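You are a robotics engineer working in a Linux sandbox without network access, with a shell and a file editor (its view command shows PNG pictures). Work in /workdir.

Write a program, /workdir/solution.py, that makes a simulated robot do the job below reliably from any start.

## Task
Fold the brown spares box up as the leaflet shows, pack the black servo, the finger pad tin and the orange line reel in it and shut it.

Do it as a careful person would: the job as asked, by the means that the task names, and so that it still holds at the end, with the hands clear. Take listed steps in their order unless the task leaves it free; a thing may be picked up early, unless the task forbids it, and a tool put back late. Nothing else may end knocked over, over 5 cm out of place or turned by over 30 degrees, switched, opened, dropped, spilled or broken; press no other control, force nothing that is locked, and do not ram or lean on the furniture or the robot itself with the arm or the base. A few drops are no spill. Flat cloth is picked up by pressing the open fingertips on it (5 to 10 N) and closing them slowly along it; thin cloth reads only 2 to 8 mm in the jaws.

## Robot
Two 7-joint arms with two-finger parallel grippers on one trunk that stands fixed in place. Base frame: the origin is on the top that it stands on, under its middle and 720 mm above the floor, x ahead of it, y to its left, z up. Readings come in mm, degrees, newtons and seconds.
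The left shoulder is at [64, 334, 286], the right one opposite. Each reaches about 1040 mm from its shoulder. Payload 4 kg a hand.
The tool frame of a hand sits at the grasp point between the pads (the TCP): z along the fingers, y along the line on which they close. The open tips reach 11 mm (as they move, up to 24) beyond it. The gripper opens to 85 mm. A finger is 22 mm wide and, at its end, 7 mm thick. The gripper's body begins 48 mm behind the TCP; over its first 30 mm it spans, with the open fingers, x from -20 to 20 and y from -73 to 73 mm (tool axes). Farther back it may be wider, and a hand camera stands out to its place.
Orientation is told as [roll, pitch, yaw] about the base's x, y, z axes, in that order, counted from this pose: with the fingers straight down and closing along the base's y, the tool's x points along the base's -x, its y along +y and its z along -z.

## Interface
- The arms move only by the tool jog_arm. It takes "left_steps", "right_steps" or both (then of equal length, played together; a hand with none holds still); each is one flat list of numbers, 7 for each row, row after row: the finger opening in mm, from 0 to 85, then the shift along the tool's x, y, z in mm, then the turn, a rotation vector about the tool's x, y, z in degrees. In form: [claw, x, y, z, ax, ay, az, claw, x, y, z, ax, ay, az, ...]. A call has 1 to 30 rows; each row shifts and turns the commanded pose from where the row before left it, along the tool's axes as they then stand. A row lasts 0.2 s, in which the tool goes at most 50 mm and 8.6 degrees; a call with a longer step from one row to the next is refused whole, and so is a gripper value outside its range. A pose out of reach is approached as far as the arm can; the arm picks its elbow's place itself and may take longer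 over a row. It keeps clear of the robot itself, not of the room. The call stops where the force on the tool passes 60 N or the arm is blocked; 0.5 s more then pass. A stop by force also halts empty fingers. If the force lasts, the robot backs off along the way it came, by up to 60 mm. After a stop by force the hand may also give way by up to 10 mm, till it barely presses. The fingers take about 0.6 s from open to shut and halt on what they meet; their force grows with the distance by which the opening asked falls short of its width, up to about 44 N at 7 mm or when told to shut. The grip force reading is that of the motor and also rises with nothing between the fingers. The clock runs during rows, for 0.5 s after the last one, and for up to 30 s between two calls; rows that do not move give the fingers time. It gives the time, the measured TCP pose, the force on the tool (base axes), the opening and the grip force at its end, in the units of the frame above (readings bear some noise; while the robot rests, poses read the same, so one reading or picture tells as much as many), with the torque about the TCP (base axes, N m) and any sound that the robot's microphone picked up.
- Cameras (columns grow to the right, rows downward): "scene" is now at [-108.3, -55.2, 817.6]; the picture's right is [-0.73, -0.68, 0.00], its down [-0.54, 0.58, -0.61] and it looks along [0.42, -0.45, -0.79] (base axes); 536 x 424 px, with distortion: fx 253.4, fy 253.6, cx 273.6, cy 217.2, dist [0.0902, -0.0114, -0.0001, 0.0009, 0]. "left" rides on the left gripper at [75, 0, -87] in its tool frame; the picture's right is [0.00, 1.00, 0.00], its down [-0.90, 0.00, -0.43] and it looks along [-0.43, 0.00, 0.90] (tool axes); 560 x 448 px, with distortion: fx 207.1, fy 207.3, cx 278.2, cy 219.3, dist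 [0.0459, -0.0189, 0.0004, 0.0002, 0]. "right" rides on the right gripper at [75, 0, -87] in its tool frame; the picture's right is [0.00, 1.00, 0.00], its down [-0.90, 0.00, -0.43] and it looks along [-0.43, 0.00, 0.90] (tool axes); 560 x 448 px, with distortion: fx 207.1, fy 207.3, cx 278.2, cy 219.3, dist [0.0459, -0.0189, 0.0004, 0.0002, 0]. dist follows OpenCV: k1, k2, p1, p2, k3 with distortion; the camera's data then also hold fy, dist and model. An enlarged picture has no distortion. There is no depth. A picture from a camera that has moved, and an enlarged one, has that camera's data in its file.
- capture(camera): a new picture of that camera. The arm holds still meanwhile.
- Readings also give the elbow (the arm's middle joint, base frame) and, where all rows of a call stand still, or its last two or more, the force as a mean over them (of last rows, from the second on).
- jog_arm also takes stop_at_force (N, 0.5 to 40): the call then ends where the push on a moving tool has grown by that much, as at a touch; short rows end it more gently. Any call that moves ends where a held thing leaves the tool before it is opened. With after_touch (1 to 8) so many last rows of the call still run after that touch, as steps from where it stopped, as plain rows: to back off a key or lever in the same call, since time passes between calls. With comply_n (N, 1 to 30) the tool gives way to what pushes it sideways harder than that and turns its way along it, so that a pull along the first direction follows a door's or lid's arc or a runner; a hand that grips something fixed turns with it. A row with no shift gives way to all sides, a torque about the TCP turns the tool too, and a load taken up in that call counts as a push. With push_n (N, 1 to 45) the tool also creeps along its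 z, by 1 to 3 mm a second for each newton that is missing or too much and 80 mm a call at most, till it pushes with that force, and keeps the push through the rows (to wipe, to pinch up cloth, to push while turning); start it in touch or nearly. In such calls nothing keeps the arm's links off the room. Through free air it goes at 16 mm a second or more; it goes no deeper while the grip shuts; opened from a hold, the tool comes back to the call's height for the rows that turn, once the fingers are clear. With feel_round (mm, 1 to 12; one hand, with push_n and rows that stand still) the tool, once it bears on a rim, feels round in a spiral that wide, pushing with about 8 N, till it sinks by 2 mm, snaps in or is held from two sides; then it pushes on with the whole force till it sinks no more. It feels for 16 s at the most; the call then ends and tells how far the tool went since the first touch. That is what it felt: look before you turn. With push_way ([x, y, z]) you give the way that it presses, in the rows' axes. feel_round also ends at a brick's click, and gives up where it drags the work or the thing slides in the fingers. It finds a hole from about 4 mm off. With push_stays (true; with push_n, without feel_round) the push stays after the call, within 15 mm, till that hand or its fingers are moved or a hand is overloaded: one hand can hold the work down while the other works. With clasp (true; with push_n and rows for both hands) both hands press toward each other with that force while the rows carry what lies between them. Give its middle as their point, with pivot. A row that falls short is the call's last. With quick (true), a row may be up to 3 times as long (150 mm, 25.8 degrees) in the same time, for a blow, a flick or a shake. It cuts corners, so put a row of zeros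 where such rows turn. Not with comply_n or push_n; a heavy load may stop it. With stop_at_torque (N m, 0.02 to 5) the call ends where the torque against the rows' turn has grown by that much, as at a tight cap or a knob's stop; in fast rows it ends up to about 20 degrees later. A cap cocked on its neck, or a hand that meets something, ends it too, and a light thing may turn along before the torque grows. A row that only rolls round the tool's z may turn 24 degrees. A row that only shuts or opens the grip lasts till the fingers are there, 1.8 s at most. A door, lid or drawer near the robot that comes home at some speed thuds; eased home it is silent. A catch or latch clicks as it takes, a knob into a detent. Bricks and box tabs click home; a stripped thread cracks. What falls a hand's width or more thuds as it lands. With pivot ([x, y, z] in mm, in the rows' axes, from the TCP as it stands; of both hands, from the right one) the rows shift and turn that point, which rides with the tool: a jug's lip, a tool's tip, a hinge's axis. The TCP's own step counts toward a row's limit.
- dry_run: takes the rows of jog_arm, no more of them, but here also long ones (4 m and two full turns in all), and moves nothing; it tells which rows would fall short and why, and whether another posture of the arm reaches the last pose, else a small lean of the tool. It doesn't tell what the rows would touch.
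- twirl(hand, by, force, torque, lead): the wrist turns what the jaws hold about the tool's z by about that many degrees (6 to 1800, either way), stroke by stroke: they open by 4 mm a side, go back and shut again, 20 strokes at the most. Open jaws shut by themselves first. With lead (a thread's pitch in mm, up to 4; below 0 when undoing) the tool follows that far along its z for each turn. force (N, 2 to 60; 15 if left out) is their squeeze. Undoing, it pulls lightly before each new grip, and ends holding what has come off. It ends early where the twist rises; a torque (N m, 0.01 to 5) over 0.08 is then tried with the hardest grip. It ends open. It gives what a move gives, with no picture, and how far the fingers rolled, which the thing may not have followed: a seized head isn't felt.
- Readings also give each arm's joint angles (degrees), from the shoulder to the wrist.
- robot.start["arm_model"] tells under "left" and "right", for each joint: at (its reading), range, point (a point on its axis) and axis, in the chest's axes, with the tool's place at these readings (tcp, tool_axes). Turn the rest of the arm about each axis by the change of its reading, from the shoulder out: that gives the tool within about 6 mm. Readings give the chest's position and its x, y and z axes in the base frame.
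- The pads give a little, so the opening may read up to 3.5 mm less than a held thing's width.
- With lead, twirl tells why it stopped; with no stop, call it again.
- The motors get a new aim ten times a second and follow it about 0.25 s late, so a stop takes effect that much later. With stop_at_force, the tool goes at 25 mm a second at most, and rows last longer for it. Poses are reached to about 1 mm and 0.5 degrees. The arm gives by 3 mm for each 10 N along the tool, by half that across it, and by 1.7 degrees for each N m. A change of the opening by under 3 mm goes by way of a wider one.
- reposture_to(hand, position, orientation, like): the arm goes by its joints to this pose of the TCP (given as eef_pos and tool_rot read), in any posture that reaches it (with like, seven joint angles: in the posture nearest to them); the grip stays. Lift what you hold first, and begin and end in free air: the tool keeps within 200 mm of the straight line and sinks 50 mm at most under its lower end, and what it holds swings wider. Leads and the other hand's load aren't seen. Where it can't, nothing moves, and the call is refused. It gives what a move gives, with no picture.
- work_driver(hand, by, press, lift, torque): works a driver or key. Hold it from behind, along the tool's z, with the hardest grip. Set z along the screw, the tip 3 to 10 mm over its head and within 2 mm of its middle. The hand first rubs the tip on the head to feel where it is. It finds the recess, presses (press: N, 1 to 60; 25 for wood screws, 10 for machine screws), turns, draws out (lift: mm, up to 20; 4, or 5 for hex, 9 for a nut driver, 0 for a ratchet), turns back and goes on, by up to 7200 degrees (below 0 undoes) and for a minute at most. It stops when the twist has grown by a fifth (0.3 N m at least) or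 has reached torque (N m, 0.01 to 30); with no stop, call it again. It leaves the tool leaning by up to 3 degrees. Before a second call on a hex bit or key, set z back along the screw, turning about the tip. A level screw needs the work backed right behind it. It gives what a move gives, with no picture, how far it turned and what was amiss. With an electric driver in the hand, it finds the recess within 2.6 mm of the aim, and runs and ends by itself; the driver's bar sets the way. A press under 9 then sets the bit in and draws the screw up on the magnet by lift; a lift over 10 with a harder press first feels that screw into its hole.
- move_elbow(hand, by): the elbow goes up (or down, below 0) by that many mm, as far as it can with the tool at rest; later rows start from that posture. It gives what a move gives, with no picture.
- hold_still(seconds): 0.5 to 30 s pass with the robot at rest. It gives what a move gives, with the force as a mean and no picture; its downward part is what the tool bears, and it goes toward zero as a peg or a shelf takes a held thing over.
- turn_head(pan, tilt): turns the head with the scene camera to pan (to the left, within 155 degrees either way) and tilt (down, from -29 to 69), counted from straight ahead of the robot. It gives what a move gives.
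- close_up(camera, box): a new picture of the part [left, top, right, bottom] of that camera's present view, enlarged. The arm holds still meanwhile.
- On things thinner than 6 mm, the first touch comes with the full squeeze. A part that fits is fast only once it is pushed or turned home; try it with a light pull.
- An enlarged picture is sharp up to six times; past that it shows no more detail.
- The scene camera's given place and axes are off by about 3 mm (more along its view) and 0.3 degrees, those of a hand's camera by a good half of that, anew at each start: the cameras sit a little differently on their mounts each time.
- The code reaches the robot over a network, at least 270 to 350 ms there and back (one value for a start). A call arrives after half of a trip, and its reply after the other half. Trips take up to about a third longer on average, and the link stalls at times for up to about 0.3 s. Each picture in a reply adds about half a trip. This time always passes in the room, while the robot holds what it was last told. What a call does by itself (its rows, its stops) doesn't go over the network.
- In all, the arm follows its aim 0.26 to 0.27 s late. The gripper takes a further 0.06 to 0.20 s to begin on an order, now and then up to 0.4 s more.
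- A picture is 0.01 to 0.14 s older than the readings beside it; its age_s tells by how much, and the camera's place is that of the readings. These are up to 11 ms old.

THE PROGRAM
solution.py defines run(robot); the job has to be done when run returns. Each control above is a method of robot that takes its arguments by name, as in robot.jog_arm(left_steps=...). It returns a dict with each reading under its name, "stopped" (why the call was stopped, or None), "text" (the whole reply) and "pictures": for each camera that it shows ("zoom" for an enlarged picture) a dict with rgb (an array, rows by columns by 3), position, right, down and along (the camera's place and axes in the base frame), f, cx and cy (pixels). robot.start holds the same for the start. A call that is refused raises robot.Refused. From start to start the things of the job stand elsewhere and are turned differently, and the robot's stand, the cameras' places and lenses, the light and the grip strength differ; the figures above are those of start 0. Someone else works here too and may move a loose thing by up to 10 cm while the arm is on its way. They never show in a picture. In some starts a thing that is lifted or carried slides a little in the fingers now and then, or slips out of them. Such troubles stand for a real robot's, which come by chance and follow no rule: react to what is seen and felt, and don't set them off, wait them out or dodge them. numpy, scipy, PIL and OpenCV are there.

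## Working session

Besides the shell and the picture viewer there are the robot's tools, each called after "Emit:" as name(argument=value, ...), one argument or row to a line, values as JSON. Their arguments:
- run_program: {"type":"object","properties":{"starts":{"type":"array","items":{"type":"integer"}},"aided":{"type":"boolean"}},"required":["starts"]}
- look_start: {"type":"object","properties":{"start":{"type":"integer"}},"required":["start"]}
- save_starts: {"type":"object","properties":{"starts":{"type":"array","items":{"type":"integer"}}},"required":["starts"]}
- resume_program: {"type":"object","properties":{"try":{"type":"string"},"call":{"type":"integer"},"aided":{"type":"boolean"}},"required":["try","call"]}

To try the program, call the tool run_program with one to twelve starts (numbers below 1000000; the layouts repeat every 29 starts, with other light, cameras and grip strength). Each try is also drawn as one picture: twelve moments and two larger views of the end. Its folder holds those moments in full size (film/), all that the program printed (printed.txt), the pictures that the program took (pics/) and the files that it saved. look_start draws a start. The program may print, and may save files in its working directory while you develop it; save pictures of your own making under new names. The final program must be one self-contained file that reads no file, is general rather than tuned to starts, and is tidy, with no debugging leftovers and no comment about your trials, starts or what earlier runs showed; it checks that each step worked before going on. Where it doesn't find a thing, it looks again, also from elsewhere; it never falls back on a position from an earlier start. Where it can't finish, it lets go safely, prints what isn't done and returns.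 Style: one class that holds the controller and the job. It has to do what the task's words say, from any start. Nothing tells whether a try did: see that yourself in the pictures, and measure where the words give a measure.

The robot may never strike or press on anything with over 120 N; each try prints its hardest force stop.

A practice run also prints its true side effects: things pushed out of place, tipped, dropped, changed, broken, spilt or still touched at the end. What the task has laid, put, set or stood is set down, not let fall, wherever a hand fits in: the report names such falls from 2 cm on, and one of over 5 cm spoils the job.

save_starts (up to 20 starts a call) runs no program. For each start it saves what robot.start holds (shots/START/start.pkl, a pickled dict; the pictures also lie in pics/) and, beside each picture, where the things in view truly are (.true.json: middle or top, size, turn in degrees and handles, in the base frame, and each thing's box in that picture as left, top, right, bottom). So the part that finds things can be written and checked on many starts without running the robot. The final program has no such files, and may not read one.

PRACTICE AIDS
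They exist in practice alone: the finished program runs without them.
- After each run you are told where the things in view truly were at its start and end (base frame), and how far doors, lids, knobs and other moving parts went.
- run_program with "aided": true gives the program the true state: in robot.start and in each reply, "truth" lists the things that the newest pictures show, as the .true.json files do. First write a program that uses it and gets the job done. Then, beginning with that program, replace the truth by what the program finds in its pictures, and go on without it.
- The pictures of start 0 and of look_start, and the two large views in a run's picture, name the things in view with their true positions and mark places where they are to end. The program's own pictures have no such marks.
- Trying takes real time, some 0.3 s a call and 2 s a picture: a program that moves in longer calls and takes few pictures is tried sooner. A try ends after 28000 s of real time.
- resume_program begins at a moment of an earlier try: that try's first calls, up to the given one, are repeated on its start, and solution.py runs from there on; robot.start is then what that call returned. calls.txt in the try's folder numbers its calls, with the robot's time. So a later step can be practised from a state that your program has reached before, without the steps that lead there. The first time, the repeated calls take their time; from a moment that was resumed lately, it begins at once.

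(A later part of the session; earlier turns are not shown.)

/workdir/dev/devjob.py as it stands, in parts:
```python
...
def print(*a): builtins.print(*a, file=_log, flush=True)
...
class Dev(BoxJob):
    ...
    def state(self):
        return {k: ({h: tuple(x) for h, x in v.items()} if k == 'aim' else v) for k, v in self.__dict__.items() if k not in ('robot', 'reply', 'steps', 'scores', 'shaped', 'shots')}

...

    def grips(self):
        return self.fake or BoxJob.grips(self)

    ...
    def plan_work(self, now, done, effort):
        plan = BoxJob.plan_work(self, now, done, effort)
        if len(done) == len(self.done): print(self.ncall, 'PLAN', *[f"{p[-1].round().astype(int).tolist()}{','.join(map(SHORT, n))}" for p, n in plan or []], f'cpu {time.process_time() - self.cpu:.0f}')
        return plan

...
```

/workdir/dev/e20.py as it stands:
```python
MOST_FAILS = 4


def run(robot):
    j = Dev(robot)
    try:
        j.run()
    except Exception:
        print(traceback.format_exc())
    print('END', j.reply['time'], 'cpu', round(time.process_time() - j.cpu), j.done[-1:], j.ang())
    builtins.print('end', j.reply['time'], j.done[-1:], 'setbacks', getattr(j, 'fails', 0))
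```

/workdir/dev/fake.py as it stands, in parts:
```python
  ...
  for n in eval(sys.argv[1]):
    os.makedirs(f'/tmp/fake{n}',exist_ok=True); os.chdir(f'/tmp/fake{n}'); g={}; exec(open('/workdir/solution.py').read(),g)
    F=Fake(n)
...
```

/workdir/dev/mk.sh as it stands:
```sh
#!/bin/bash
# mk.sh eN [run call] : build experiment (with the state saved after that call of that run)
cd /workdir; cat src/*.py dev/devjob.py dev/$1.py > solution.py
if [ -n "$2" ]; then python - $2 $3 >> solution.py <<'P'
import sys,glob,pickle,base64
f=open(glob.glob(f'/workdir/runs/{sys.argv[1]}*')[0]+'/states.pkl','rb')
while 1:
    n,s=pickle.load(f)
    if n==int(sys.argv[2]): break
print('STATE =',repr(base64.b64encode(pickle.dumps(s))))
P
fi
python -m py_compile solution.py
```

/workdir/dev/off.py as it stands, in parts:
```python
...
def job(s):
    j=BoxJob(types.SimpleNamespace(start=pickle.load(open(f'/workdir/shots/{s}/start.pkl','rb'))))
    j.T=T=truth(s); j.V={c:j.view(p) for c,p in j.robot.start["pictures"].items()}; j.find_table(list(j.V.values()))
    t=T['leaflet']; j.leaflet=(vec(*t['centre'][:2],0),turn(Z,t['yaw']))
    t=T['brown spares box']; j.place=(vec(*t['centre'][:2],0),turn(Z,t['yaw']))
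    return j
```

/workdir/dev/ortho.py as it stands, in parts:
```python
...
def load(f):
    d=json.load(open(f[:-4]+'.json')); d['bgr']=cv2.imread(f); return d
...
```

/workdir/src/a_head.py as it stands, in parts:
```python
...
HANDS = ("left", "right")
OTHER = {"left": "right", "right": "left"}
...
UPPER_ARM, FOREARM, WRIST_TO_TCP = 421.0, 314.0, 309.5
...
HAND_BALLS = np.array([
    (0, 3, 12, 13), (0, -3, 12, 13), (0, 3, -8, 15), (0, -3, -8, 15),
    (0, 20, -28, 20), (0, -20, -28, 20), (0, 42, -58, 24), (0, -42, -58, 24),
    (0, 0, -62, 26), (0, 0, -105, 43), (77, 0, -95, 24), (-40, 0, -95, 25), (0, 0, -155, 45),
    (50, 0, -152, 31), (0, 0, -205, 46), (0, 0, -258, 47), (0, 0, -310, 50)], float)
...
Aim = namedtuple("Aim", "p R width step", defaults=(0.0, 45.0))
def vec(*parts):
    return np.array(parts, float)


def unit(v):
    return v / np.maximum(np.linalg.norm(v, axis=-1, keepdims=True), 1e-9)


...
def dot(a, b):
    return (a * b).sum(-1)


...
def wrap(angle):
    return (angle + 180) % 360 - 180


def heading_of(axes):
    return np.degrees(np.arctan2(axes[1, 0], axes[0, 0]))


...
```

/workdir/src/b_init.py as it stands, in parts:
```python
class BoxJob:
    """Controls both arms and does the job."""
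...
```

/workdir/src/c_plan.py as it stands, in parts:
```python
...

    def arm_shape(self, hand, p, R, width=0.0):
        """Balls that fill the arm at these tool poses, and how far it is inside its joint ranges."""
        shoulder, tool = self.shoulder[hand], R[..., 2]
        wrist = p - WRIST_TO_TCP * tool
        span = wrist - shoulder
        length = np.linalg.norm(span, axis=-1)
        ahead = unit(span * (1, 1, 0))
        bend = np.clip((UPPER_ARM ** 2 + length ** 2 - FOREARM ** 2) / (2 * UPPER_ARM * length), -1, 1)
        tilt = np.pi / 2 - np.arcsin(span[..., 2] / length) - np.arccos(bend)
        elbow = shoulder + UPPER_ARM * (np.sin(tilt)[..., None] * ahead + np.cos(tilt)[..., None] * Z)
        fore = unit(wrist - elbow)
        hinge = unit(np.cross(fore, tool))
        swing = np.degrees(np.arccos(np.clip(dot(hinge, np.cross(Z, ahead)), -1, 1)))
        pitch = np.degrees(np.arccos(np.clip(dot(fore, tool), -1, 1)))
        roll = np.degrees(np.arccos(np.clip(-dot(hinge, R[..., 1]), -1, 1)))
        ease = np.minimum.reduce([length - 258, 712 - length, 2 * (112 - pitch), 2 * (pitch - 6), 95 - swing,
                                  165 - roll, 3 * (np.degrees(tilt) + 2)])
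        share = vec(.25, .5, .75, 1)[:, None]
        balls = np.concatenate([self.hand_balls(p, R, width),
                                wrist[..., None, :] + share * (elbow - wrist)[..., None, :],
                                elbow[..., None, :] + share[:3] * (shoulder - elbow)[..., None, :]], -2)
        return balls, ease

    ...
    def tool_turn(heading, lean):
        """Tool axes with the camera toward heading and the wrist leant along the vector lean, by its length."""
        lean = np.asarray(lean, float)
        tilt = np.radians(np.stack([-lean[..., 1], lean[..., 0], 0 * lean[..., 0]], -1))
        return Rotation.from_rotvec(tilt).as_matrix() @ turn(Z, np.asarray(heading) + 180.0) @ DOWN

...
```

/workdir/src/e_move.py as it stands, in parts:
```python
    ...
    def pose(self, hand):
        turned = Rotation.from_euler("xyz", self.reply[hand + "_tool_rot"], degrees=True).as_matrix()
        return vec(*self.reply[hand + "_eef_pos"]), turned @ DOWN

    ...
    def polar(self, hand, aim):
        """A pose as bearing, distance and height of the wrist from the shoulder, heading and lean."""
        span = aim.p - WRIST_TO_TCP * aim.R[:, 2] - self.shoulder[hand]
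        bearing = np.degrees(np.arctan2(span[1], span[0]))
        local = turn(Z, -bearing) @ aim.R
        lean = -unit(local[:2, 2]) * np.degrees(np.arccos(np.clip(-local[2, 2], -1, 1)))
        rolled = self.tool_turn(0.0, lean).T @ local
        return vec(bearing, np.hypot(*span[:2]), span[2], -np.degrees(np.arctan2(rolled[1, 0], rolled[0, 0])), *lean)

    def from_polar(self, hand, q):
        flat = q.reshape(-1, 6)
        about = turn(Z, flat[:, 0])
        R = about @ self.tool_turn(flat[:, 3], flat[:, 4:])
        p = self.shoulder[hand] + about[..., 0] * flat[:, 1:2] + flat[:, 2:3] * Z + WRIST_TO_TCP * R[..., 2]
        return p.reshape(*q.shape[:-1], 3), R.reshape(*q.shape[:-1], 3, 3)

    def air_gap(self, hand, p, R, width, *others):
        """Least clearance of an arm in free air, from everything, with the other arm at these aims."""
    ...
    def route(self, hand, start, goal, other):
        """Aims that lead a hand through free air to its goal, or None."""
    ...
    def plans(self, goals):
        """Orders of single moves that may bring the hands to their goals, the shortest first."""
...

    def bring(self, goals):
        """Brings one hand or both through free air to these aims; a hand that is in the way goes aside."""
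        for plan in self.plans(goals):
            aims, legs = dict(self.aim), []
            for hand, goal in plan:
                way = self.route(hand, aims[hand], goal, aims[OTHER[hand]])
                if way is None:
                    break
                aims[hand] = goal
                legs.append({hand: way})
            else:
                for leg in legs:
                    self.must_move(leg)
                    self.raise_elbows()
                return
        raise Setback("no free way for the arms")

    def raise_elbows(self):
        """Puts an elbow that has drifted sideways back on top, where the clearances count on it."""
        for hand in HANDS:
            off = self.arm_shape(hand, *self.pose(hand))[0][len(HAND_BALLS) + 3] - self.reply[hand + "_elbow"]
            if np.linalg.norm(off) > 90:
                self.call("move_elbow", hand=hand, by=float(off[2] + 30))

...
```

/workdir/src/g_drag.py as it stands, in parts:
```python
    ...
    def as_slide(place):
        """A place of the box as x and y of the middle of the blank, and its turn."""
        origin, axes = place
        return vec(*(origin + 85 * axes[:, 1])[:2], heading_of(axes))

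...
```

```bash
cd /workdir; cat src/d_see.py; cat dev/off.py dev/sheet.py dev/last.py
```

```text
    # ------------------------------------------------------------------ seeing

    def view(self, picture):
        """A picture freed of distortion, as its projection and masks of the kinds of colour.

        Colours are judged against the green of the table. What the robot hides is left out.
        """
        lens = np.array([(picture["f"], 0, picture["cx"]), (0, picture.get("fy", picture["f"]), picture["cy"]), (0, 0, 1)])
        rgb = cv2.GaussianBlur(picture["rgb"].astype(np.float32), (0, 0), .7) + 4
        rgb = cv2.undistort(rgb, lens, vec(*picture.get("dist", (0,) * 5)))
        seen = cv2.erode((rgb.min(-1) > 3.9).astype(np.uint8), np.ones((3, 3), np.uint8))
        rgb = np.maximum(rgb, 4)
        a, b = np.log(rgb[..., 1] / rgb[..., 0]), np.log(rgb[..., 1] / rgb[..., 2])
        green = (a > .18) & (a < .55) & (b > .1) & (rgb[..., 1] > 45)
        a0, b0, g0 = [np.median(c[green]) for c in (a, b, rgb[..., 1])] if green.sum() > 2000 else (.33, .25, 100)
        a, b, light = a - a0, b - b0, rgb.max(-1) / g0
        view = dict(eye=vec(*picture["position"]), matrix=lens @ [picture["right"], picture["down"], picture["along"]])
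        plain = (a > -.72) & (a < .2) & (b > -.11) & (b < .4) & (light > .25) & (seen > 0)
        view["card"] = np.clip(-(a + .25) / .12, -1, 1) * plain
        view["table"] = (np.abs(a) < .15) & (np.abs(b) < .15) & (light > .25) & (seen > 0)
        for centre, radius in self.robot_balls():
            u, v, depth = self.project(view, centre)
            if depth > radius + 15 and np.hypot(u - lens[0, 2], v - lens[1, 2]) < 3 * lens[0, 0]:
                stretch = np.linalg.norm(centre - view["eye"]) / depth
                cv2.circle(seen, (int(u), int(v)), int(lens[0, 0] * radius * stretch / depth), 0, -1)
        seen = seen > 0
        view.update(seen=seen, green=seen & (a > -.15), ground=view["table"] | (view["card"] > .9) & (b > 0) & (a > -.62),
                    white=seen & (np.abs(a + .32) < .12) & (b < -.06) & (b > -.35) & (light > .7),
                    orange=seen * (b > -.05) * np.clip(-(a + .56) / .1, 0, 1), purple=seen & (a < -.3) & (b < -.42))
        return view

    def robot_balls(self):
        """Middles and radii of balls that cover the arms as they stand, and the trunk."""
        bars, balls = self.posts[:-1], []
        for hand in HANDS:
            p, R = self.pose(hand)
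            elbow = vec(*self.reply[hand + "_elbow"])
            bars += [(self.shoulder[hand], elbow, 58), (elbow, p - WRIST_TO_TCP * R[:, 2], 52)]
            balls += zip(self.hand_balls(p, R, self.reply[hand + "_gripper_width"]), HAND_BALLS[:, 3] + 2)
        return balls + [(centre, radius) for a, b, radius in bars for centre in np.linspace(a, b, 24)]

    def look(self, *cameras):
        views = [self.view(self.call("capture", camera=camera)["pictures"][camera]) for camera in cameras]
        return [self.crop(view) for view in views] if self.leaflet else views

    def crop(self, view):
        """Leaves out of a view what lies beyond the table's walls, and the leaflet."""
        grid = self.table_grid(0.0, 40.0)
        top = self.silhouette(view, [grid[(self.table_gaps(grid) + (0, 0, 0, 60)).min(-1) > 5]])
        leaflet = np.concatenate(self.leaflet_shape(vec(*self.leaflet[0][:2], heading_of(self.leaflet[1]))))
        middle = leaflet.mean(0)
        free = top > self.silhouette(view, [leaflet + 22 * unit(leaflet - middle)])
        return {key: value * free if np.shape(value) == free.shape else value for key, value in view.items()}

    @staticmethod
    def project(view, points):
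        """Pixel columns, rows and depths of base frame points."""
        u, v, depth = np.moveaxis((points - view["eye"]) @ view["matrix"].T, -1, 0)
        return u / np.maximum(depth, 1), v / np.maximum(depth, 1), depth

    def sample(self, view, image, points):
        """Values of an image of this view at base frame points; zero outside it."""
        u, v, depth = self.project(view, points)
        rows, columns = image.shape
        inside = (depth > 1) & (u > 0) & (v > 0) & (u < columns - 1) & (v < rows - 1)
        return image[np.clip(v + .5, 0, rows - 1).astype(int), np.clip(u + .5, 0, columns - 1).astype(int)] * inside

    def silhouette(self, view, bodies):
        """The mask of what these convex bodies, each a set of points, cover in a view."""
        mask = np.zeros(view["seen"].shape, np.uint8)
        u, v, depth = self.project(view, np.concatenate(bodies))
        pixels, first = (16 * np.c_[u, v]).astype(np.int32), 0
        for body in bodies:
            part = slice(first, first + len(body))
            ahead, first = pixels[part][depth[part] > 10], part.stop
            if len(ahead) > 2:
                cv2.fillConvexPoly(mask, cv2.convexHull(ahead), 1, shift=4)
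        return mask

    def fit(self, views, scores, shape, start, strides, finest):
        """Finds the x, y, turn and further angles at which a shape covers most of what the scores favour.

        Gives them with that sum, and with the share of the covered scores that agree.
        """
        scores = [score.astype(np.float32) for score in scores]
        moves = [m for m in itertools.product((-1, 0, 1), repeat=3) if any(m)]
        moves = np.pad(sorted(moves, key=np.count_nonzero), ((0, 0), (0, len(start) - 3)))
        moves = np.r_[moves, np.eye(len(start))[3:], -np.eye(len(start))[3:]] * strides

        def covered(q, images):
            bodies = shape(q)
            masks = [self.silhouette(view, bodies) for view in views]
            return sum(cv2.mean(image, mask)[0] * cv2.countNonZero(mask) for image, mask in zip(images, masks))

        q, best, scale = start, covered(start, scores), 1.0
        while scale >= finest:
            before = best
            for move in moves * scale:
                while True:
                    worth = covered(q + move, scores) - 3 * np.abs(q + move - start)[3:].sum()
                    if worth <= best + .5:
                        break
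                    q, best = q + move, worth
            scale = scale if best > before + 5 / scale ** .5 else scale / 2
        return q, best, covered(q, scores) / max(covered(q, [np.abs(score) for score in scores]), 1)

    def table_grid(self, height, spacing=8.0):
        return np.stack(np.broadcast_arrays(np.arange(-500, 1250, spacing)[:, None], np.arange(-1150, 1150, spacing), height), -1)

    def find_table(self, views):
        """The table top as four edges (outward normal, offset), the long one at the robot last."""
        grid = self.table_grid(0.0)
        top = np.any([self.sample(view, view["table"], grid) for view in views], 0)
        top = cv2.morphologyEx(top.astype(np.uint8), cv2.MORPH_OPEN, np.ones((5, 5), np.uint8))
        count, labels, stats, _ = cv2.connectedComponentsWithStats(top)
        points = grid[np.isin(labels, [i for i in range(1, count) if stats[i, 4] > 400])][:, :2]
        if len(points) < 2000:
            raise Setback("the table top was not seen")
        angles = np.radians(np.arange(0, 90, .5))[:, None] + np.arange(4) * np.pi / 2
        normals = np.stack([np.cos(angles), np.sin(angles)], -1)
        offsets = np.percentile(normals @ points[::3].T, 99.7, axis=-1) + 4
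        best = np.argmin((offsets[:, 0] + offsets[:, 2]) * (offsets[:, 1] + offsets[:, 3]))
        edges = np.c_[normals[best], offsets[best]]
        front = np.argmin(edges[:, 2] + 3 * (edges[:, 2] + np.roll(edges[:, 2], 2)))
        self.table = np.roll(edges, 3 - front, 0)

    def densest(self, views, images, height, size, spacing=8.0):
        """The spot over the table around which these images of the views hold most, and their share there."""
        grid = self.table_grid(height, spacing)
        found = [self.sample(view, image.astype(np.float32), grid) for view, image in zip(views, images)]
        found = np.max(found, 0).clip(0) + np.min(found, 0).clip(None, 0)
        found = cv2.GaussianBlur(found * (self.table_gaps(grid).min(-1) > 0) * (self.trunk_gap(grid * (1, 1, 0)) > 20), (0, 0), size / spacing / 3)
        return grid.reshape(-1, 3)[np.argmax(found)] * (1, 1, 0), found.max()

    @staticmethod
    def placed(bodies, q):
        """Bodies shifted and turned to a place given as x, y and turn."""
        c, s = np.cos(np.radians(q[2])), np.sin(np.radians(q[2]))
        return [body @ ((c, s, 0), (-s, c, 0), (0, 0, 1)) + (q[0], q[1], 0) for body in bodies]

    def leaflet_shape(self, q):
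        half, foot, lean, top = LEAFLET
        faces = [np.array([(x, side * foot * (1 - t) + lean * t, top * t) for x in np.linspace(-half, half, 6) for t in (0, .5, 1)])
                 for side in (-1, 1)]
        return self.placed(faces, q)

    def find_leaflet(self, views):
        spot = self.densest(views, [view["white"] for view in views], 130.0, 250)[0]
        scores = [view["white"] * 1.0 - view["green"] for view in views]
        fits = [self.fit(views, scores, self.leaflet_shape, vec(*spot[:2], yaw), (48, 48, 12), .25) for yaw in range(0, 360, 45)]
        q, _, agreed = self.fit(views, scores, self.leaflet_shape, max(fits, key=lambda f: f[1])[0], (12, 12, 3), .1)
        if agreed < .7:
            raise Setback("the leaflet was not seen")
        self.leaflet = vec(*q[:2], 0), turn(Z, q[2])

    def box_shape(self, q, angles):
        """The panels as sets of points, with the middle of the blank at a slide place."""
        key = tuple(angles.items())
        if key != self.shaped[0]:
            frames = self.panel_frames(angles)
            self.shaped = key, [PANEL_POINTS[name] @ R.T + t - 85 * Y for name, (R, t) in frames.items()]
        return self.placed(self.shaped[1], q)

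    def fit_box(self, views, start, angles, stride, finest):
        """Fits the box's place and, in fine strides, its loose panels; gives the sum, both and the agreeing share."""
        locked = TRAY if "front wall" in self.done else ()
        loose = [name for name in angles if name not in locked and stride < 10]

        def bent(q):
            return {**angles, **dict(zip(loose, q[3:]))}

        q, worth, agreed = self.fit(views, [view["card"] for view in views], lambda q: self.box_shape(q, bent(q)),
                                    vec(*start, *(angles[name] for name in loose)),
                                    stride * vec(1, 1, .25, *[3] * len(loose)), finest / stride)
        return worth, q[:3], bent(q), agreed

    def search_box(self, views):
        """The rough slide place of the box, anywhere on the table."""
        spot = self.densest(views, [view["card"] > .5 for view in views], 0.0, 400)[0]
        fits = [self.fit_box(views, vec(*spot[:2], yaw), self.angles, 48, 6) for yaw in range(0, 360, 45)]
        return max(fits, key=lambda f: f[0])[1]

    def find_box(self, cameras, *guesses):
        """Looks at the box, and finds its place and its panels' angles from the present or these other guesses.

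        Where the outline does not agree with the pictures, the head looks too and the search goes wider.
        """
        views, q = self.look(*cameras), self.as_slide(self.place)
        for wide in (False, True):
            if wide:
                self.face(self.place[0])
                views += self.look("scene")
                q = self.search_box(views)
            _, q, angles, agreed = max((self.fit_box(views, q, angles, 4, .5) for angles in (*guesses, self.angles)),
                                       key=lambda f: f[0])
            if agreed > (.85 if wide else .94):
                self.place, self.angles = self.from_slide(q), angles
                return
        raise Setback("the box was not seen")

    def face(self, point):
        """Turns the head toward a point on the table."""
        x, y, z = point - self.head
        self.call("turn_head", pan=float(np.clip(np.degrees(np.arctan2(y, x)), -120, 120)),
                  tilt=float(np.clip(np.degrees(np.arctan2(-z, np.hypot(x, y))), 35, 62)))

    def item_shape(self, name, q, level):
        radius, height = ITEMS[name][1:]
        if name == SERVO:
            outlines = [[(x, y) for x in (-a, a) for y in (b, c)] for a, b, c in SERVO_BLOCKS]
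        else:
            outlines = [[(radius * np.cos(a), radius * np.sin(a)) for a in np.arange(16) * np.pi / 8]]
        return self.placed([np.array([(x, y, level + z) for x, y in outline for z in (0, height)]) for outline in outlines], q)

    def spot_item(self, name, views):
        """Finds a thing roughly, by its colour; tells whether it was seen."""
        colour, enough = ITEM_COLOURS[name]
        marks = [view[colour] - 3.0 * (view["orange"] + view["purple"]) * (name == TIN) for view in views]
        spot, share = self.densest(views, marks, ITEMS[name][2], 45, 4.0)
        if share > enough:
            self.items[name] = spot + CARD * self.on_card(spot) * Z, self.items.get(name, (None, 0.0))[1]
        return share > enough

    def find_item(self, name, views):
        """Finds a thing in close views and fits its outline; tells whether it was seen."""
        if not self.spot_item(name, views):
            return False
        spot = self.items[name][0]
        scores = [(view["seen"] & ~view["ground"]) * 1.0 - view["ground"] for view in views]
        fits = [self.fit(views, scores, lambda q: self.item_shape(name, q, spot[2]), vec(*spot[:2], yaw),
                         (4, 4, 12 * (name == SERVO)), .1) for yaw in (range(0, 360, 45) if name == SERVO else [0])]
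        q, _, agreed = max(fits, key=lambda f: f[1])
        if agreed > .6 and np.linalg.norm(q[:2] - spot[:2]) < 28:
            self.items[name] = vec(*q[:2], spot[2]), q[2]
        return True

    def on_card(self, spot):
        x, y, _ = (spot - self.place[0]) @ self.place[1]
        return abs(x) < 92 and -97 < y < 329

    def lookout(self, views):
        """The hand and the pose from which to see most of the table that these views do not show well."""
        grid = self.table_grid(10.0, 40.0)
        grid = grid[(self.table_gaps(grid).min(-1) > 20) & (self.leaflet_gap(grid) > 0)]
        shown = [self.sample(view, view["seen"], grid) * np.interp(np.linalg.norm(grid - view["eye"], axis=1), (450, 700), (1, .85))
                 for view in views]
        q = np.array(list(itertools.product(np.arange(-120, 121, 20), (300, 420, 540), (290, 400), [0], [0], [0])), float)
        best = []
        for hand in HANDS:
            p, R = self.from_polar(hand, q)
            gain = np.exp(-(np.linalg.norm((p[:, None] - grid)[..., :2], axis=-1) / 220) ** 2) @ (1 - np.max(shown, 0))
            gain *= self.air_gap(hand, p, R, self.aim[hand].width, self.aim[OTHER[hand]]) > 15
            best.append((gain.max(), hand, Aim(p[np.argmax(gain)], R[np.argmax(gain)], self.aim[hand].width)))
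        return max(best, key=lambda entry: entry[0])[1:]

    def seek_items(self, views):
        """Looks for the things whose places are not known, from ever other places."""
        for _ in range(7):
            missing = [name for name in ITEMS if name not in self.items and not self.spot_item(name, views)]
            if not missing:
                return
            hand, aim = self.lookout(views)
            self.bring({hand: aim})
            self.face(aim.p * (1, 1, 0))
            views = views + self.look(hand, "scene")
        raise Setback(f"the {missing[0]} was not seen")
import sys,pickle,json,time,types
sys.path.insert(0,'/workdir/dev')
import glob
src=''.join(open(f).read() for f in sorted(glob.glob('/workdir/src/*.py')))
exec(src)
from maps import truth
np.set_printoptions(precision=1,suppress=True,linewidth=200)
def job(s):
    j=BoxJob(types.SimpleNamespace(start=pickle.load(open(f'/workdir/shots/{s}/start.pkl','rb'))))
    j.T=T=truth(s); j.V={c:j.view(p) for c,p in j.robot.start["pictures"].items()}; j.find_table(list(j.V.values()))
    t=T['leaflet']; j.leaflet=(vec(*t['centre'][:2],0),turn(Z,t['yaw']))
    t=T['brown spares box']; j.place=(vec(*t['centre'][:2],0),turn(Z,t['yaw']))
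    return j
import cv2,glob,numpy as np,sys
run=sorted(glob.glob('runs/*'))[-1] if len(sys.argv)<2 or sys.argv[1]=='-' else glob.glob(f'runs/{sys.argv[1]}*')[0]
f=[x for x in sorted(glob.glob(run+'/pics/*.png')) if '/000_' not in x]
if len(sys.argv)>2: f=eval('f['+sys.argv[2]+']')
n=int(sys.argv[3]) if len(sys.argv)>3 else (3 if len(f)<=9 else 4)
w,h=(536,424) if n<=3 else (1800//n,int(1800//n*.79))
ims=[]
for x in f:
    im=cv2.resize(cv2.imread(x),(w,h),interpolation=cv2.INTER_AREA); cv2.putText(im,x.split('/')[-1][:-4],(4,16),0,.5,(0,255,255)); ims.append(im)
while len(ims)%n: ims.append(np.zeros_like(ims[0]))
cv2.imwrite('/tmp/a.png',np.vstack([np.hstack(ims[i:i+n]) for i in range(0,len(ims),n)])); print(run,len(f))
import pickle,glob,sys,numpy as np
d=sorted(glob.glob('/workdir/runs/*'))[-1] if len(sys.argv)<2 or sys.argv[1]=='-' else glob.glob(f'/workdir/runs/{sys.argv[1]}*')[0]
f=open(d+'/calls.pkl','rb'); L=[]
while 1:
    try: L.append(pickle.load(f))
    except EOFError: break
for n,a,b,c in L[-int(sys.argv[2]) if len(sys.argv)>2 else -1:]:
    print(n,{k:(len(v)//7 if 'steps' in k else v) for k,v in a.items()}); print(c['text'][:1100])
```

```bash
cd /workdir; cat /tmp/fake17/log.txt | cut -c1-200 | head -50; echo; cat /tmp/fake22/log.txt | cut -c1-200 | head -60; cat /tmp/p.py
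```

```text
1 PLAN [228, 205, 17]RS,LS,RFE,RBE,LBE [301, 146, 19]LFE,FW,LLW,LF [265, -25, 0]RLW,BW,lid cpu 55
1 1 CARRY finger pad tin [ 96. 142.] 67
   -> [ 550. -250.]
10 22 CARRY orange line reel [238. -94.] 62
   -> [580.  50.]
20 48 SLIDE left 9 at [58.2 58.7 29.5] z [-0.3  0.1 -0.9]
27 76 STEP RS 13 right at [164.  35.] 180 [1, 12] hold [-82.  24.] 93 [-23, -15]
37 114 STEP LS 10 right at [-164.   30.] 180 [-1, 0] hold [55. 36.] -2 [16, 15]
45 140 STEP RFE 29 left at [144. -99.] -4 [11, -6] hold [-44.  65.] 90 [3, -12]
51 162 STEP RBE 13 left at [140.  99.] 5 [9, -4] hold [  2. -71.] 0 [4, -3]
57 183 STEP LBE 9 right at [-140.   99.] -5 [-9, -4] hold [52.  7.] -3 [17, 18]
61 197 SLIDE left 5 at [ 91.5 -45.   50.2] z [ 0.  0. -1.]
71 227 STEP LFE 12 right at [-140. -102.] -174 [-17, 8] hold [48.  0.] 0 [6, 0]
   in bring < take_up < take_up < roll_front < fold
75 242   . setback: no free way for the arms: |  | box [  6. 234.] -1.8  
76 PLAN [301, 146, 19]FW,LLW,LF [265, -25, 0]RLW,BW,lid cpu 100
   in bring < take_up < take_up < roll_front < fold
76 244   . setback: no free way for the arms: |  | box [  6. 234.] -1.8  
77 PLAN [301, 146, 19]FW,LLW,LF [265, -25, 0]RLW,BW,lid cpu 136
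   in bring < take_up < take_up < roll_front < fold
77 246   . setback: no free way for the arms: |  | box [  6. 234.] -1.8  
78 PLAN [312, -98, 54]FW,RLW,LLW,LF,BW [342, -62, 20]lid cpu 173
78 248 CARRY black servo [  91. -174.] 80
   in bring < carry < carry < park < clear_way < slide_to
78 248   . setback: no free way for the arms: |  | box [  6. 234.] -1.8  
   in bring
79 250   . setback: no free way for the arms: |  | box [  6. 234.] -1.8  
Not finished, as too many setbacks. Not folded: front wall, right lid wing, left lid wing, lid flap, back wall, lid. Not packed: black servo, finger pad tin, orange line reel.
END 250.3999999999999 cpu 177 ['left front ear'] 

1 PLAN [225, -330, 64]RS,LS,RFE,LFE,RBE [376, -351, 54]LBE,FW,RLW,LLW,LF,BW,lid cpu 32
1 2 CARRY black servo [ 438. -623.] 80
   -> [ 520. -760.]
13 34 STEP RS 24 left at [164.  30.] 0 [1, 0] hold [-76.  19.] -138 [-8, -28]
21 59 STEP LS 17 right at [-164.  -10.] 180 [-1, -24] hold [49.  5.] 0 [2, 12]
29 92 STEP RFE 24 right at [143. -95.] -5 [1, -10] hold [ 5. 69.] -180 [12, -1]
35 113 STEP LFE 33 right at [-143.  -95.] -175 [-1, -10] hold [ 5. 69.] -180 [12, -1]
41 133 STEP RBE 24 left at [143.  95.] -175 [1, 10] hold [ -4. -76.] -135 [-11, -14]
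45 148 CARRY finger pad tin [ 540. -514.] 80
   -> [ 610. -700.]
55 166 CARRY orange line reel [ 651. -454.] 80
   -> [ 700. -580.]
64 186 SLIDE right 8 at [ 91.5 -45.   50.2] z [ 0.  0. -1.]
73 210 STEP LBE 10 right at [-140.  102.] -6 [-17, -8] hold [52.  7.] -3 [17, 18]
79 235 STEP FW 26 right at [   0. -222.] -90 [0, -1] hold [15. 91.] -180 [0, 12]
114 327 STEP RLW 15 left at [152. 273.] 0 [1, 12] hold [-50. 240.] -179 [6, -24]
123 353 STEP LLW 9 right at [-152.  204.] 180 [-1, -24] hold [ 38. 231.] 0 [12, -3]
132 382 STEP LF 16 left at [  0. 394.] -90 [0, 1] hold [ -3. 162.] -88 [-7, -28]
138 400 CARRY black servo [ 520. -760.] 1
   -> [ 404.8 -371. ]
148 421 CARRY finger pad tin [ 610. -700.] 1
   -> [ 430.6 -431.2]
157 440 CARRY orange line reel [ 700. -580.] 1
   -> [ 470.1 -375.8]
168 468 STEP BW 30 left at [ 88. 280.] -90 [0, 16] hold [ 39. -61.] -90 [-1, -2]
176 493 STEP lid 9 left at [  4. 368.] 92 [10, 18] hold [   0. -117.] -90 [0, -22]
The box is folded, packed and shut.
END 532.5999999999998 cpu 42 ['lid'] 
import sys,time; sys.path.insert(0,'/workdir/dev')
import os; os.environ['OMP_NUM_THREADS']='1'; os.environ['OPENBLAS_NUM_THREADS']='1'
from off import *
SH=lambda n: ''.join(w[0] for w in n.split()).upper()
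for s in eval(sys.argv[1]):
    j=job(s); t=time.time(); out=f"{s}: {j.as_slide(j.place).round().astype(int).tolist()}"
    q,done=j.as_slide(j.place),[]
    plan=j.plan_work(q,[],12000); pickle.dump(plan,open(f'/tmp/plan{s}.pkl','wb'))
    for path,names in plan or []:
        q=path[-1]; least=min(j.score_at(n,q,done+names[:k]) for k,n in enumerate(names)); done+=names
        out+=f" > {q.round().astype(int).tolist()}{','.join(map(SH,names))}({least:.0f})"
    print(out.replace(', ',','),'' if plan else 'FAIL',f"{time.time()-t:.0f}s",flush=True)
```

```bash
cd /workdir; python - <<'E'
s=open('dev/devjob.py').read()
s=s.replace("""        plan = BoxJob.plan_work(self, now, done, effort)
""","""        if self.fake and not done and os.path.exists('plan.pkl') and not getattr(self, 'fails', 0): plan = pickle.load(open('plan.pkl', 'rb'))
        else: plan = BoxJob.plan_work(self, now, done, effort)
        if self.fake and not done: pickle.dump(plan, open('plan.pkl', 'wb'))
""")
s=s.replace("""    def grips(self):
""","""    def bring(self, goals):
        try: BoxJob.bring(self, goals)
        except Setback as e:
            if 'free way' in str(e):
                with open('brings.pkl', 'ab') as f: pickle.dump((self.state(), {h: tuple(g) for h, g in goals.items()}), f)
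            raise

    def grips(self):
""")
open('dev/devjob.py','w').write(s)
E
sed -i 's/MOST_FAILS = 4/MOST_FAILS = 4/' dev/e20.py; sed 's/MOST_FAILS = 4/MOST_FAILS = 1/' dev/e20.py > dev/e21.py; bash dev/mk.sh e21; rm -f /tmp/fake*/brings.pkl; (python dev/fake.py "[17]" & python dev/fake.py "[0]"; wait); cat /tmp/fake0/log.txt | cut -c1-160
```

```text
== 0 end 524.7000000000002 ['lid'] setbacks 0
== 17 end 244.99999999999986 ['left front ear'] setbacks 2
1 PLAN [274, -381, 76]RS,LS,RFE,LFE,RBE,LBE,FW [386, -343, 60]RLW,LLW,LF,BW,lid cpu 28
1 2 CARRY black servo [ 477. -571.] 71
   -> [ 490. -730.]
10 20 CARRY orange line reel [ 608. -422.] 67
   -> [ 760. -490.]
19 37 SLIDE left 5 at [ 7.4 63.7 29.5] z [-0.3 -0.2 -0.9]
26 57 STEP RS 20 left at [164.  35.] 180 [1, 12] hold [-83.  30.] -132 [-25, 0]
34 87 STEP LS 14 right at [-164.  -65.] 180 [-1, -12] hold [ 35. -53.] -3 [17, 18]
42 119 STEP RFE 11 right at [141. -97.] -5 [3, -2] hold [ 5. 69.] -180 [12, -1]
48 145 STEP LFE 28 right at [-141.  -97.] -175 [-3, -2] hold [11. 37.] -2 [26, 6]
54 170 STEP RBE 25 left at [145. 104.] -175 [24, 2] hold [-47. -36.] 135 [-5, -3]
60 193 STEP LBE 11 right at [-140.  102.] 174 [-17, -8] hold [ 51. -28.] -2 [15, 17]
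66 215 STEP FW 21 right at [   0. -222.] -90 [0, -1] hold [ 6. 86.] 0 [13, 1]
99 298 SLIDE right 7 at [91.5  0.  50.2] z [ 0.  0. -1.]
108 320 STEP RLW 12 left at [152. 273.] 0 [1, 12] hold [-50. 240.] -179 [6, -24]
117 346 STEP LLW 16 right at [-152.  222.] 180 [-1, -24] hold [ 54. 251.] 0 [3, 3]
127 380 STEP LF 29 left at [ 22. 394.] 90 [0, 1] hold [ 18. 159.] -135 [-11, -14]
133 398 CARRY black servo [ 490. -730.] 1
   -> [ 416.  -360.7]
143 419 CARRY finger pad tin [ 426. -644.] 1
   -> [ 447.8 -418. ]
152 439 CARRY orange line reel [ 760. -490.] 1
   -> [ 481.5 -358.9]
163 465 STEP BW 34 left at [ 88. 280.] -90 [0, 16] hold [ 39. -61.] -90 [-1, -2]
171 486 STEP lid 14 left at [  4. 370.] -88 [10, 24] hold [   0. -117.] -90 [0, -22]
The box is folded, packed and shut.
END 524.7000000000002 cpu 35 ['lid'] 
```

```bash
cd /workdir; cat > /tmp/b.py <<'E'
import sys; sys.path.insert(0,'/workdir/dev')
from off import *
path=sys.argv[1]; k=int(sys.argv[2]) if len(sys.argv)>2 else 0
s=int(''.join(c for c in path.split('fake')[-1].split('start')[-1] if c.isdigit()))%29
j=job(s); f=open(path+'/brings.pkl','rb')
for _ in range(k+1): st,goals=pickle.load(f)
j.__dict__.update(st); j.aim={h:Aim(*x) for h,x in j.aim.items()}; goals={h:Aim(*x) for h,x in goals.items()}
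print('leaflet',j.leaflet[0],heading_of(j.leaflet[1]),'table',j.table, 'place',j.as_slide(j.place))
for h in HANDS: print(h,'now',j.aim[h].p,j.polar(h,j.aim[h]),'gap',j.air_gap(h,*j.aim[h][:3]),j.air_gap(h,*j.aim[h][:3],j.aim[OTHER[h]]))
for h,g in goals.items(): print(h,'goal',g.p,j.polar(h,g),'gap',j.air_gap(h,*g[:3]))
for plan in j.plans(goals):
    aims=dict(j.aim); out=[]
    for h,g in plan:
        w=j.route(h,aims[h],g,aims[OTHER[h]])
        out.append(f"{h[0]}{j.polar(h,g).round().astype(int).tolist()} g{j.air_gap(h,*g[:3],aims[OTHER[h]]):.0f} {w and len(w)}")
        if w is None: break
        aims[h]=g
    print(' | '.join(out))
E
python /tmp/b.py /tmp/fake17
```

```text
leaflet [530. 357.   0.] -88.0 table [[  -0.    -1.   395.9]
 [   1.     0.   648. ]
 [   0.     1.  1006. ]
 [  -1.     0.    48. ]] place [300.6 146.3  18.8]
left now [371.6  79.7 100. ] [-34.6 418.3 121.8  53.5   3.7   5.3] gap 46.037504295776955 46.037504295776955
right now [306.6 -71.1 100. ] [  61.9  306.8  106.2 -168.1   -7.1   18.1] gap 23.42341024490503 23.42341024490503
right goal [ 399.9 -144.6   84.4] [ 27.8 386.4 108.1 -99.   -0.2  -1. ] gap 32.39011835171807
left goal [305.4 149.4  94.2] [-26.3 346.7 109.8  45.2   8.7   9.9] gap 34.07509124483164
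r[28, 386, 108, -99, 0, -1] g32 None
l[-26, 347, 110, 45, 9, 10] g34 3 | r[28, 386, 108, -99, 0, -1] g32 None
l[-12, 400, 260, 70, 0, 0] g64 6 | r[28, 386, 108, -99, 0, -1] g32 None
r[12, 320, 170, -70, 0, 0] g43 None
r[12, 320, 170, -70, 0, 0] g43 None
l[-12, 400, 260, 70, 0, 0] g64 6 | r[12, 320, 170, -70, 0, 0] g43 None
```

```bash
cd /workdir; python - <<'E'
s=open('src/c_plan.py').read()
old=s[s.index("    def arm_shape"):s.index("        share = vec(.25")]
new='''    def posture(self, hand, p, R):
        """The wrist, the elbow and the tool's roll at these tool poses, and how far the arm is inside its joint ranges."""
        shoulder, tool = self.shoulder[hand], R[..., 2]
        wrist = p - WRIST_TO_TCP * tool
        span = wrist - shoulder
        length = np.linalg.norm(span, axis=-1)
        ahead = unit(span * (1, 1, 0))
        bend = np.clip((UPPER_ARM ** 2 + length ** 2 - FOREARM ** 2) / (2 * UPPER_ARM * length), -1, 1)
        tilt = np.pi / 2 - np.arcsin(span[..., 2] / length) - np.arccos(bend)
        elbow = shoulder + UPPER_ARM * (np.sin(tilt)[..., None] * ahead + np.cos(tilt)[..., None] * Z)
        fore = unit(wrist - elbow)
        hinge = unit(np.cross(fore, tool))
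        swing = np.degrees(np.arccos(np.clip(dot(hinge, np.cross(Z, ahead)), -1, 1)))
        pitch = np.degrees(np.arccos(np.clip(dot(fore, tool), -1, 1)))
        roll = np.degrees(np.arctan2(-dot(hinge, R[..., 0]), -dot(hinge, R[..., 1])))
        ease = np.minimum.reduce([length - 258, 712 - length, 2 * (112 - pitch), 2 * (pitch - 6), 95 - swing,
                                  165 - np.abs(roll), 3 * (np.degrees(tilt) + 2)])
        return wrist, elbow, roll, ease

    def arm_shape(self, hand, p, R, width=0.0):
        """Balls that fill the arm at these tool poses, and how far it is inside its joint ranges."""
        wrist, elbow, _, ease = self.posture(hand, p, R)
'''
s=s.replace(old,new).replace("share[:3] * (shoulder - elbow)","share[:3] * (self.shoulder[hand] - elbow)")
open('src/c_plan.py','w').write(s)
s=open('src/e_move.py').read()
s=s.replace("""        rolled = self.tool_turn(0.0, lean).T @ local
        return vec(bearing, np.hypot(*span[:2]), span[2], -np.degrees(np.arctan2(rolled[1, 0], rolled[0, 0])), *lean)
""","""        heading, roll = -heading_of(self.tool_turn(0.0, lean).T @ local), self.posture(hand, aim.p, aim.R)[2]
        return vec(bearing, np.hypot(*span[:2]), span[2], roll + wrap(heading - roll), *lean)
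""")
s=s.replace("off = self.arm_shape(hand, *self.pose(hand))[0][len(HAND_BALLS) + 3] - self.reply","off = self.posture(hand, *self.pose(hand))[1] - self.reply")
open('src/e_move.py','w').write(s)
E
cat > /tmp/t.py <<'E'
import sys; sys.path.insert(0,'/workdir/dev')
from off import *
j=job(0)
for h in HANDS:
  for hd in (-100,50):
    p,R=j.from_polar(h,vec(20,400,100,hd,0,0)); print(h,hd,j.posture(h,p,R)[2], j.polar(h,Aim(p,R)))
E
python /tmp/t.py;  python /tmp/b.py /tmp/fake17
```

```text
left -100 100.00000000000001 [ 20. 400. 100. 260.  -0.  -0.]
left 50 -49.999999999999986 [ 20. 400. 100.  50.  -0.  -0.]
right -100 100.00000000000001 [ 20. 400. 100. 260.  -0.  -0.]
right 50 -49.99999999999998 [ 20. 400. 100.  50.  -0.  -0.]
leaflet [530. 357.   0.] -88.0 table [[  -0.    -1.   395.9]
 [   1.     0.   648. ]
 [   0.     1.  1006. ]
 [  -1.     0.    48. ]] place [300.6 146.3  18.8]
left now [371.6  79.7 100. ] [-34.6 418.3 121.8  53.5   3.7   5.3] gap 46.037504295776955 46.037504295776955
right now [306.6 -71.1 100. ] [  61.9  306.8  106.2 -168.1   -7.1   18.1] gap 23.423410244905114 23.423410244905114
right goal [ 399.9 -144.6   84.4] [ 27.8 386.4 108.1 261.   -0.2  -1. ] gap 32.39011835171807
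left goal [305.4 149.4  94.2] [-26.3 346.7 109.8  45.2   8.7   9.9] gap 34.07509124483164
r[28, 386, 108, 261, 0, -1] g32 None
l[-26, 347, 110, 45, 9, 10] g34 3 | r[28, 386, 108, 261, 0, -1] g32 None
l[-12, 400, 260, 70, 0, 0] g64 6 | r[28, 386, 108, 261, 0, -1] g32 None
r[12, 320, 170, -70, 0, 0] g43 None
r[12, 320, 170, -70, 0, 0] g43 None
l[-12, 400, 260, 70, 0, 0] g64 6 | r[12, 320, 170, -70, 0, 0] g43 None
```

```bash
cd /workdir; sed -i 's/np.arctan2(-dot(hinge, R\[..., 0\]), -dot/np.arctan2(dot(hinge, R[..., 0]), -dot/' src/c_plan.py; python /tmp/t.py;  python /tmp/b.py /tmp/fake17
```

```text
left -100 -100.00000000000001 [  20.  400.  100. -100.   -0.   -0.]
left 50 49.999999999999986 [ 20. 400. 100.  50.  -0.  -0.]
right -100 -100.00000000000001 [  20.  400.  100. -100.   -0.   -0.]
right 50 49.99999999999998 [ 20. 400. 100.  50.  -0.  -0.]
leaflet [530. 357.   0.] -88.0 table [[  -0.    -1.   395.9]
 [   1.     0.   648. ]
 [   0.     1.  1006. ]
 [  -1.     0.    48. ]] place [300.6 146.3  18.8]
left now [371.6  79.7 100. ] [-34.6 418.3 121.8  53.5   3.7   5.3] gap 46.037504295776955 46.037504295776955
right now [306.6 -71.1 100. ] [ 61.9 306.8 106.2 191.9  -7.1  18.1] gap 23.423410244905114 23.423410244905114
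right goal [ 399.9 -144.6   84.4] [ 27.8 386.4 108.1 -99.   -0.2  -1. ] gap 32.39011835171807
left goal [305.4 149.4  94.2] [-26.3 346.7 109.8  45.2   8.7   9.9] gap 34.07509124483164
r[28, 386, 108, -99, 0, -1] g32 42 | l[-26, 347, 110, 45, 9, 10] g34 3
l[-26, 347, 110, 45, 9, 10] g34 3 | r[28, 386, 108, -99, 0, -1] g32 42
l[-12, 400, 260, 70, 0, 0] g64 6 | r[28, 386, 108, -99, 0, -1] g32 42 | l[-26, 347, 110, 45, 9, 10] g34 6
r[12, 320, 170, 70, 0, 0] g46 23 | l[-26, 347, 110, 45, 9, 10] g34 3 | r[28, 386, 108, -99, 0, -1] g32 20
r[12, 320, 170, 70, 0, 0] g46 23 | l[-12, 320, 170, 70, 0, 0] g63 6 | r[28, 386, 108, -99, 0, -1] g32 20 | l[-26, 347, 110, 45, 9, 10] g34 6
l[-12, 400, 260, 70, 0, 0] g64 6 | r[12, 320, 170, 70, 0, 0] g46 23 | l[-26, 347, 110, 45, 9, 10] g34 6 | r[28, 386, 108, -99, 0, -1] g32 20
```

```bash
cd /workdir; sed -i "s#open('/workdir/solution.py')#open(os.environ.get('SOL','/workdir/solution.py'))#" dev/fake.py; bash dev/mk.sh e21; cp solution.py /tmp/sol_fake.py; bash dev/mk.sh e20; rm -f /tmp/fake*/brings.pkl; (SOL=/tmp/sol_fake.py nohup python dev/fake.py "range(1,29,2)" > /tmp/fa.txt 2>&1 &) ; (SOL=/tmp/sol_fake.py nohup python dev/fake.py "range(2,29,2)" > /tmp/fb.txt 2>&1 &)
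```

```text
(no output)
```

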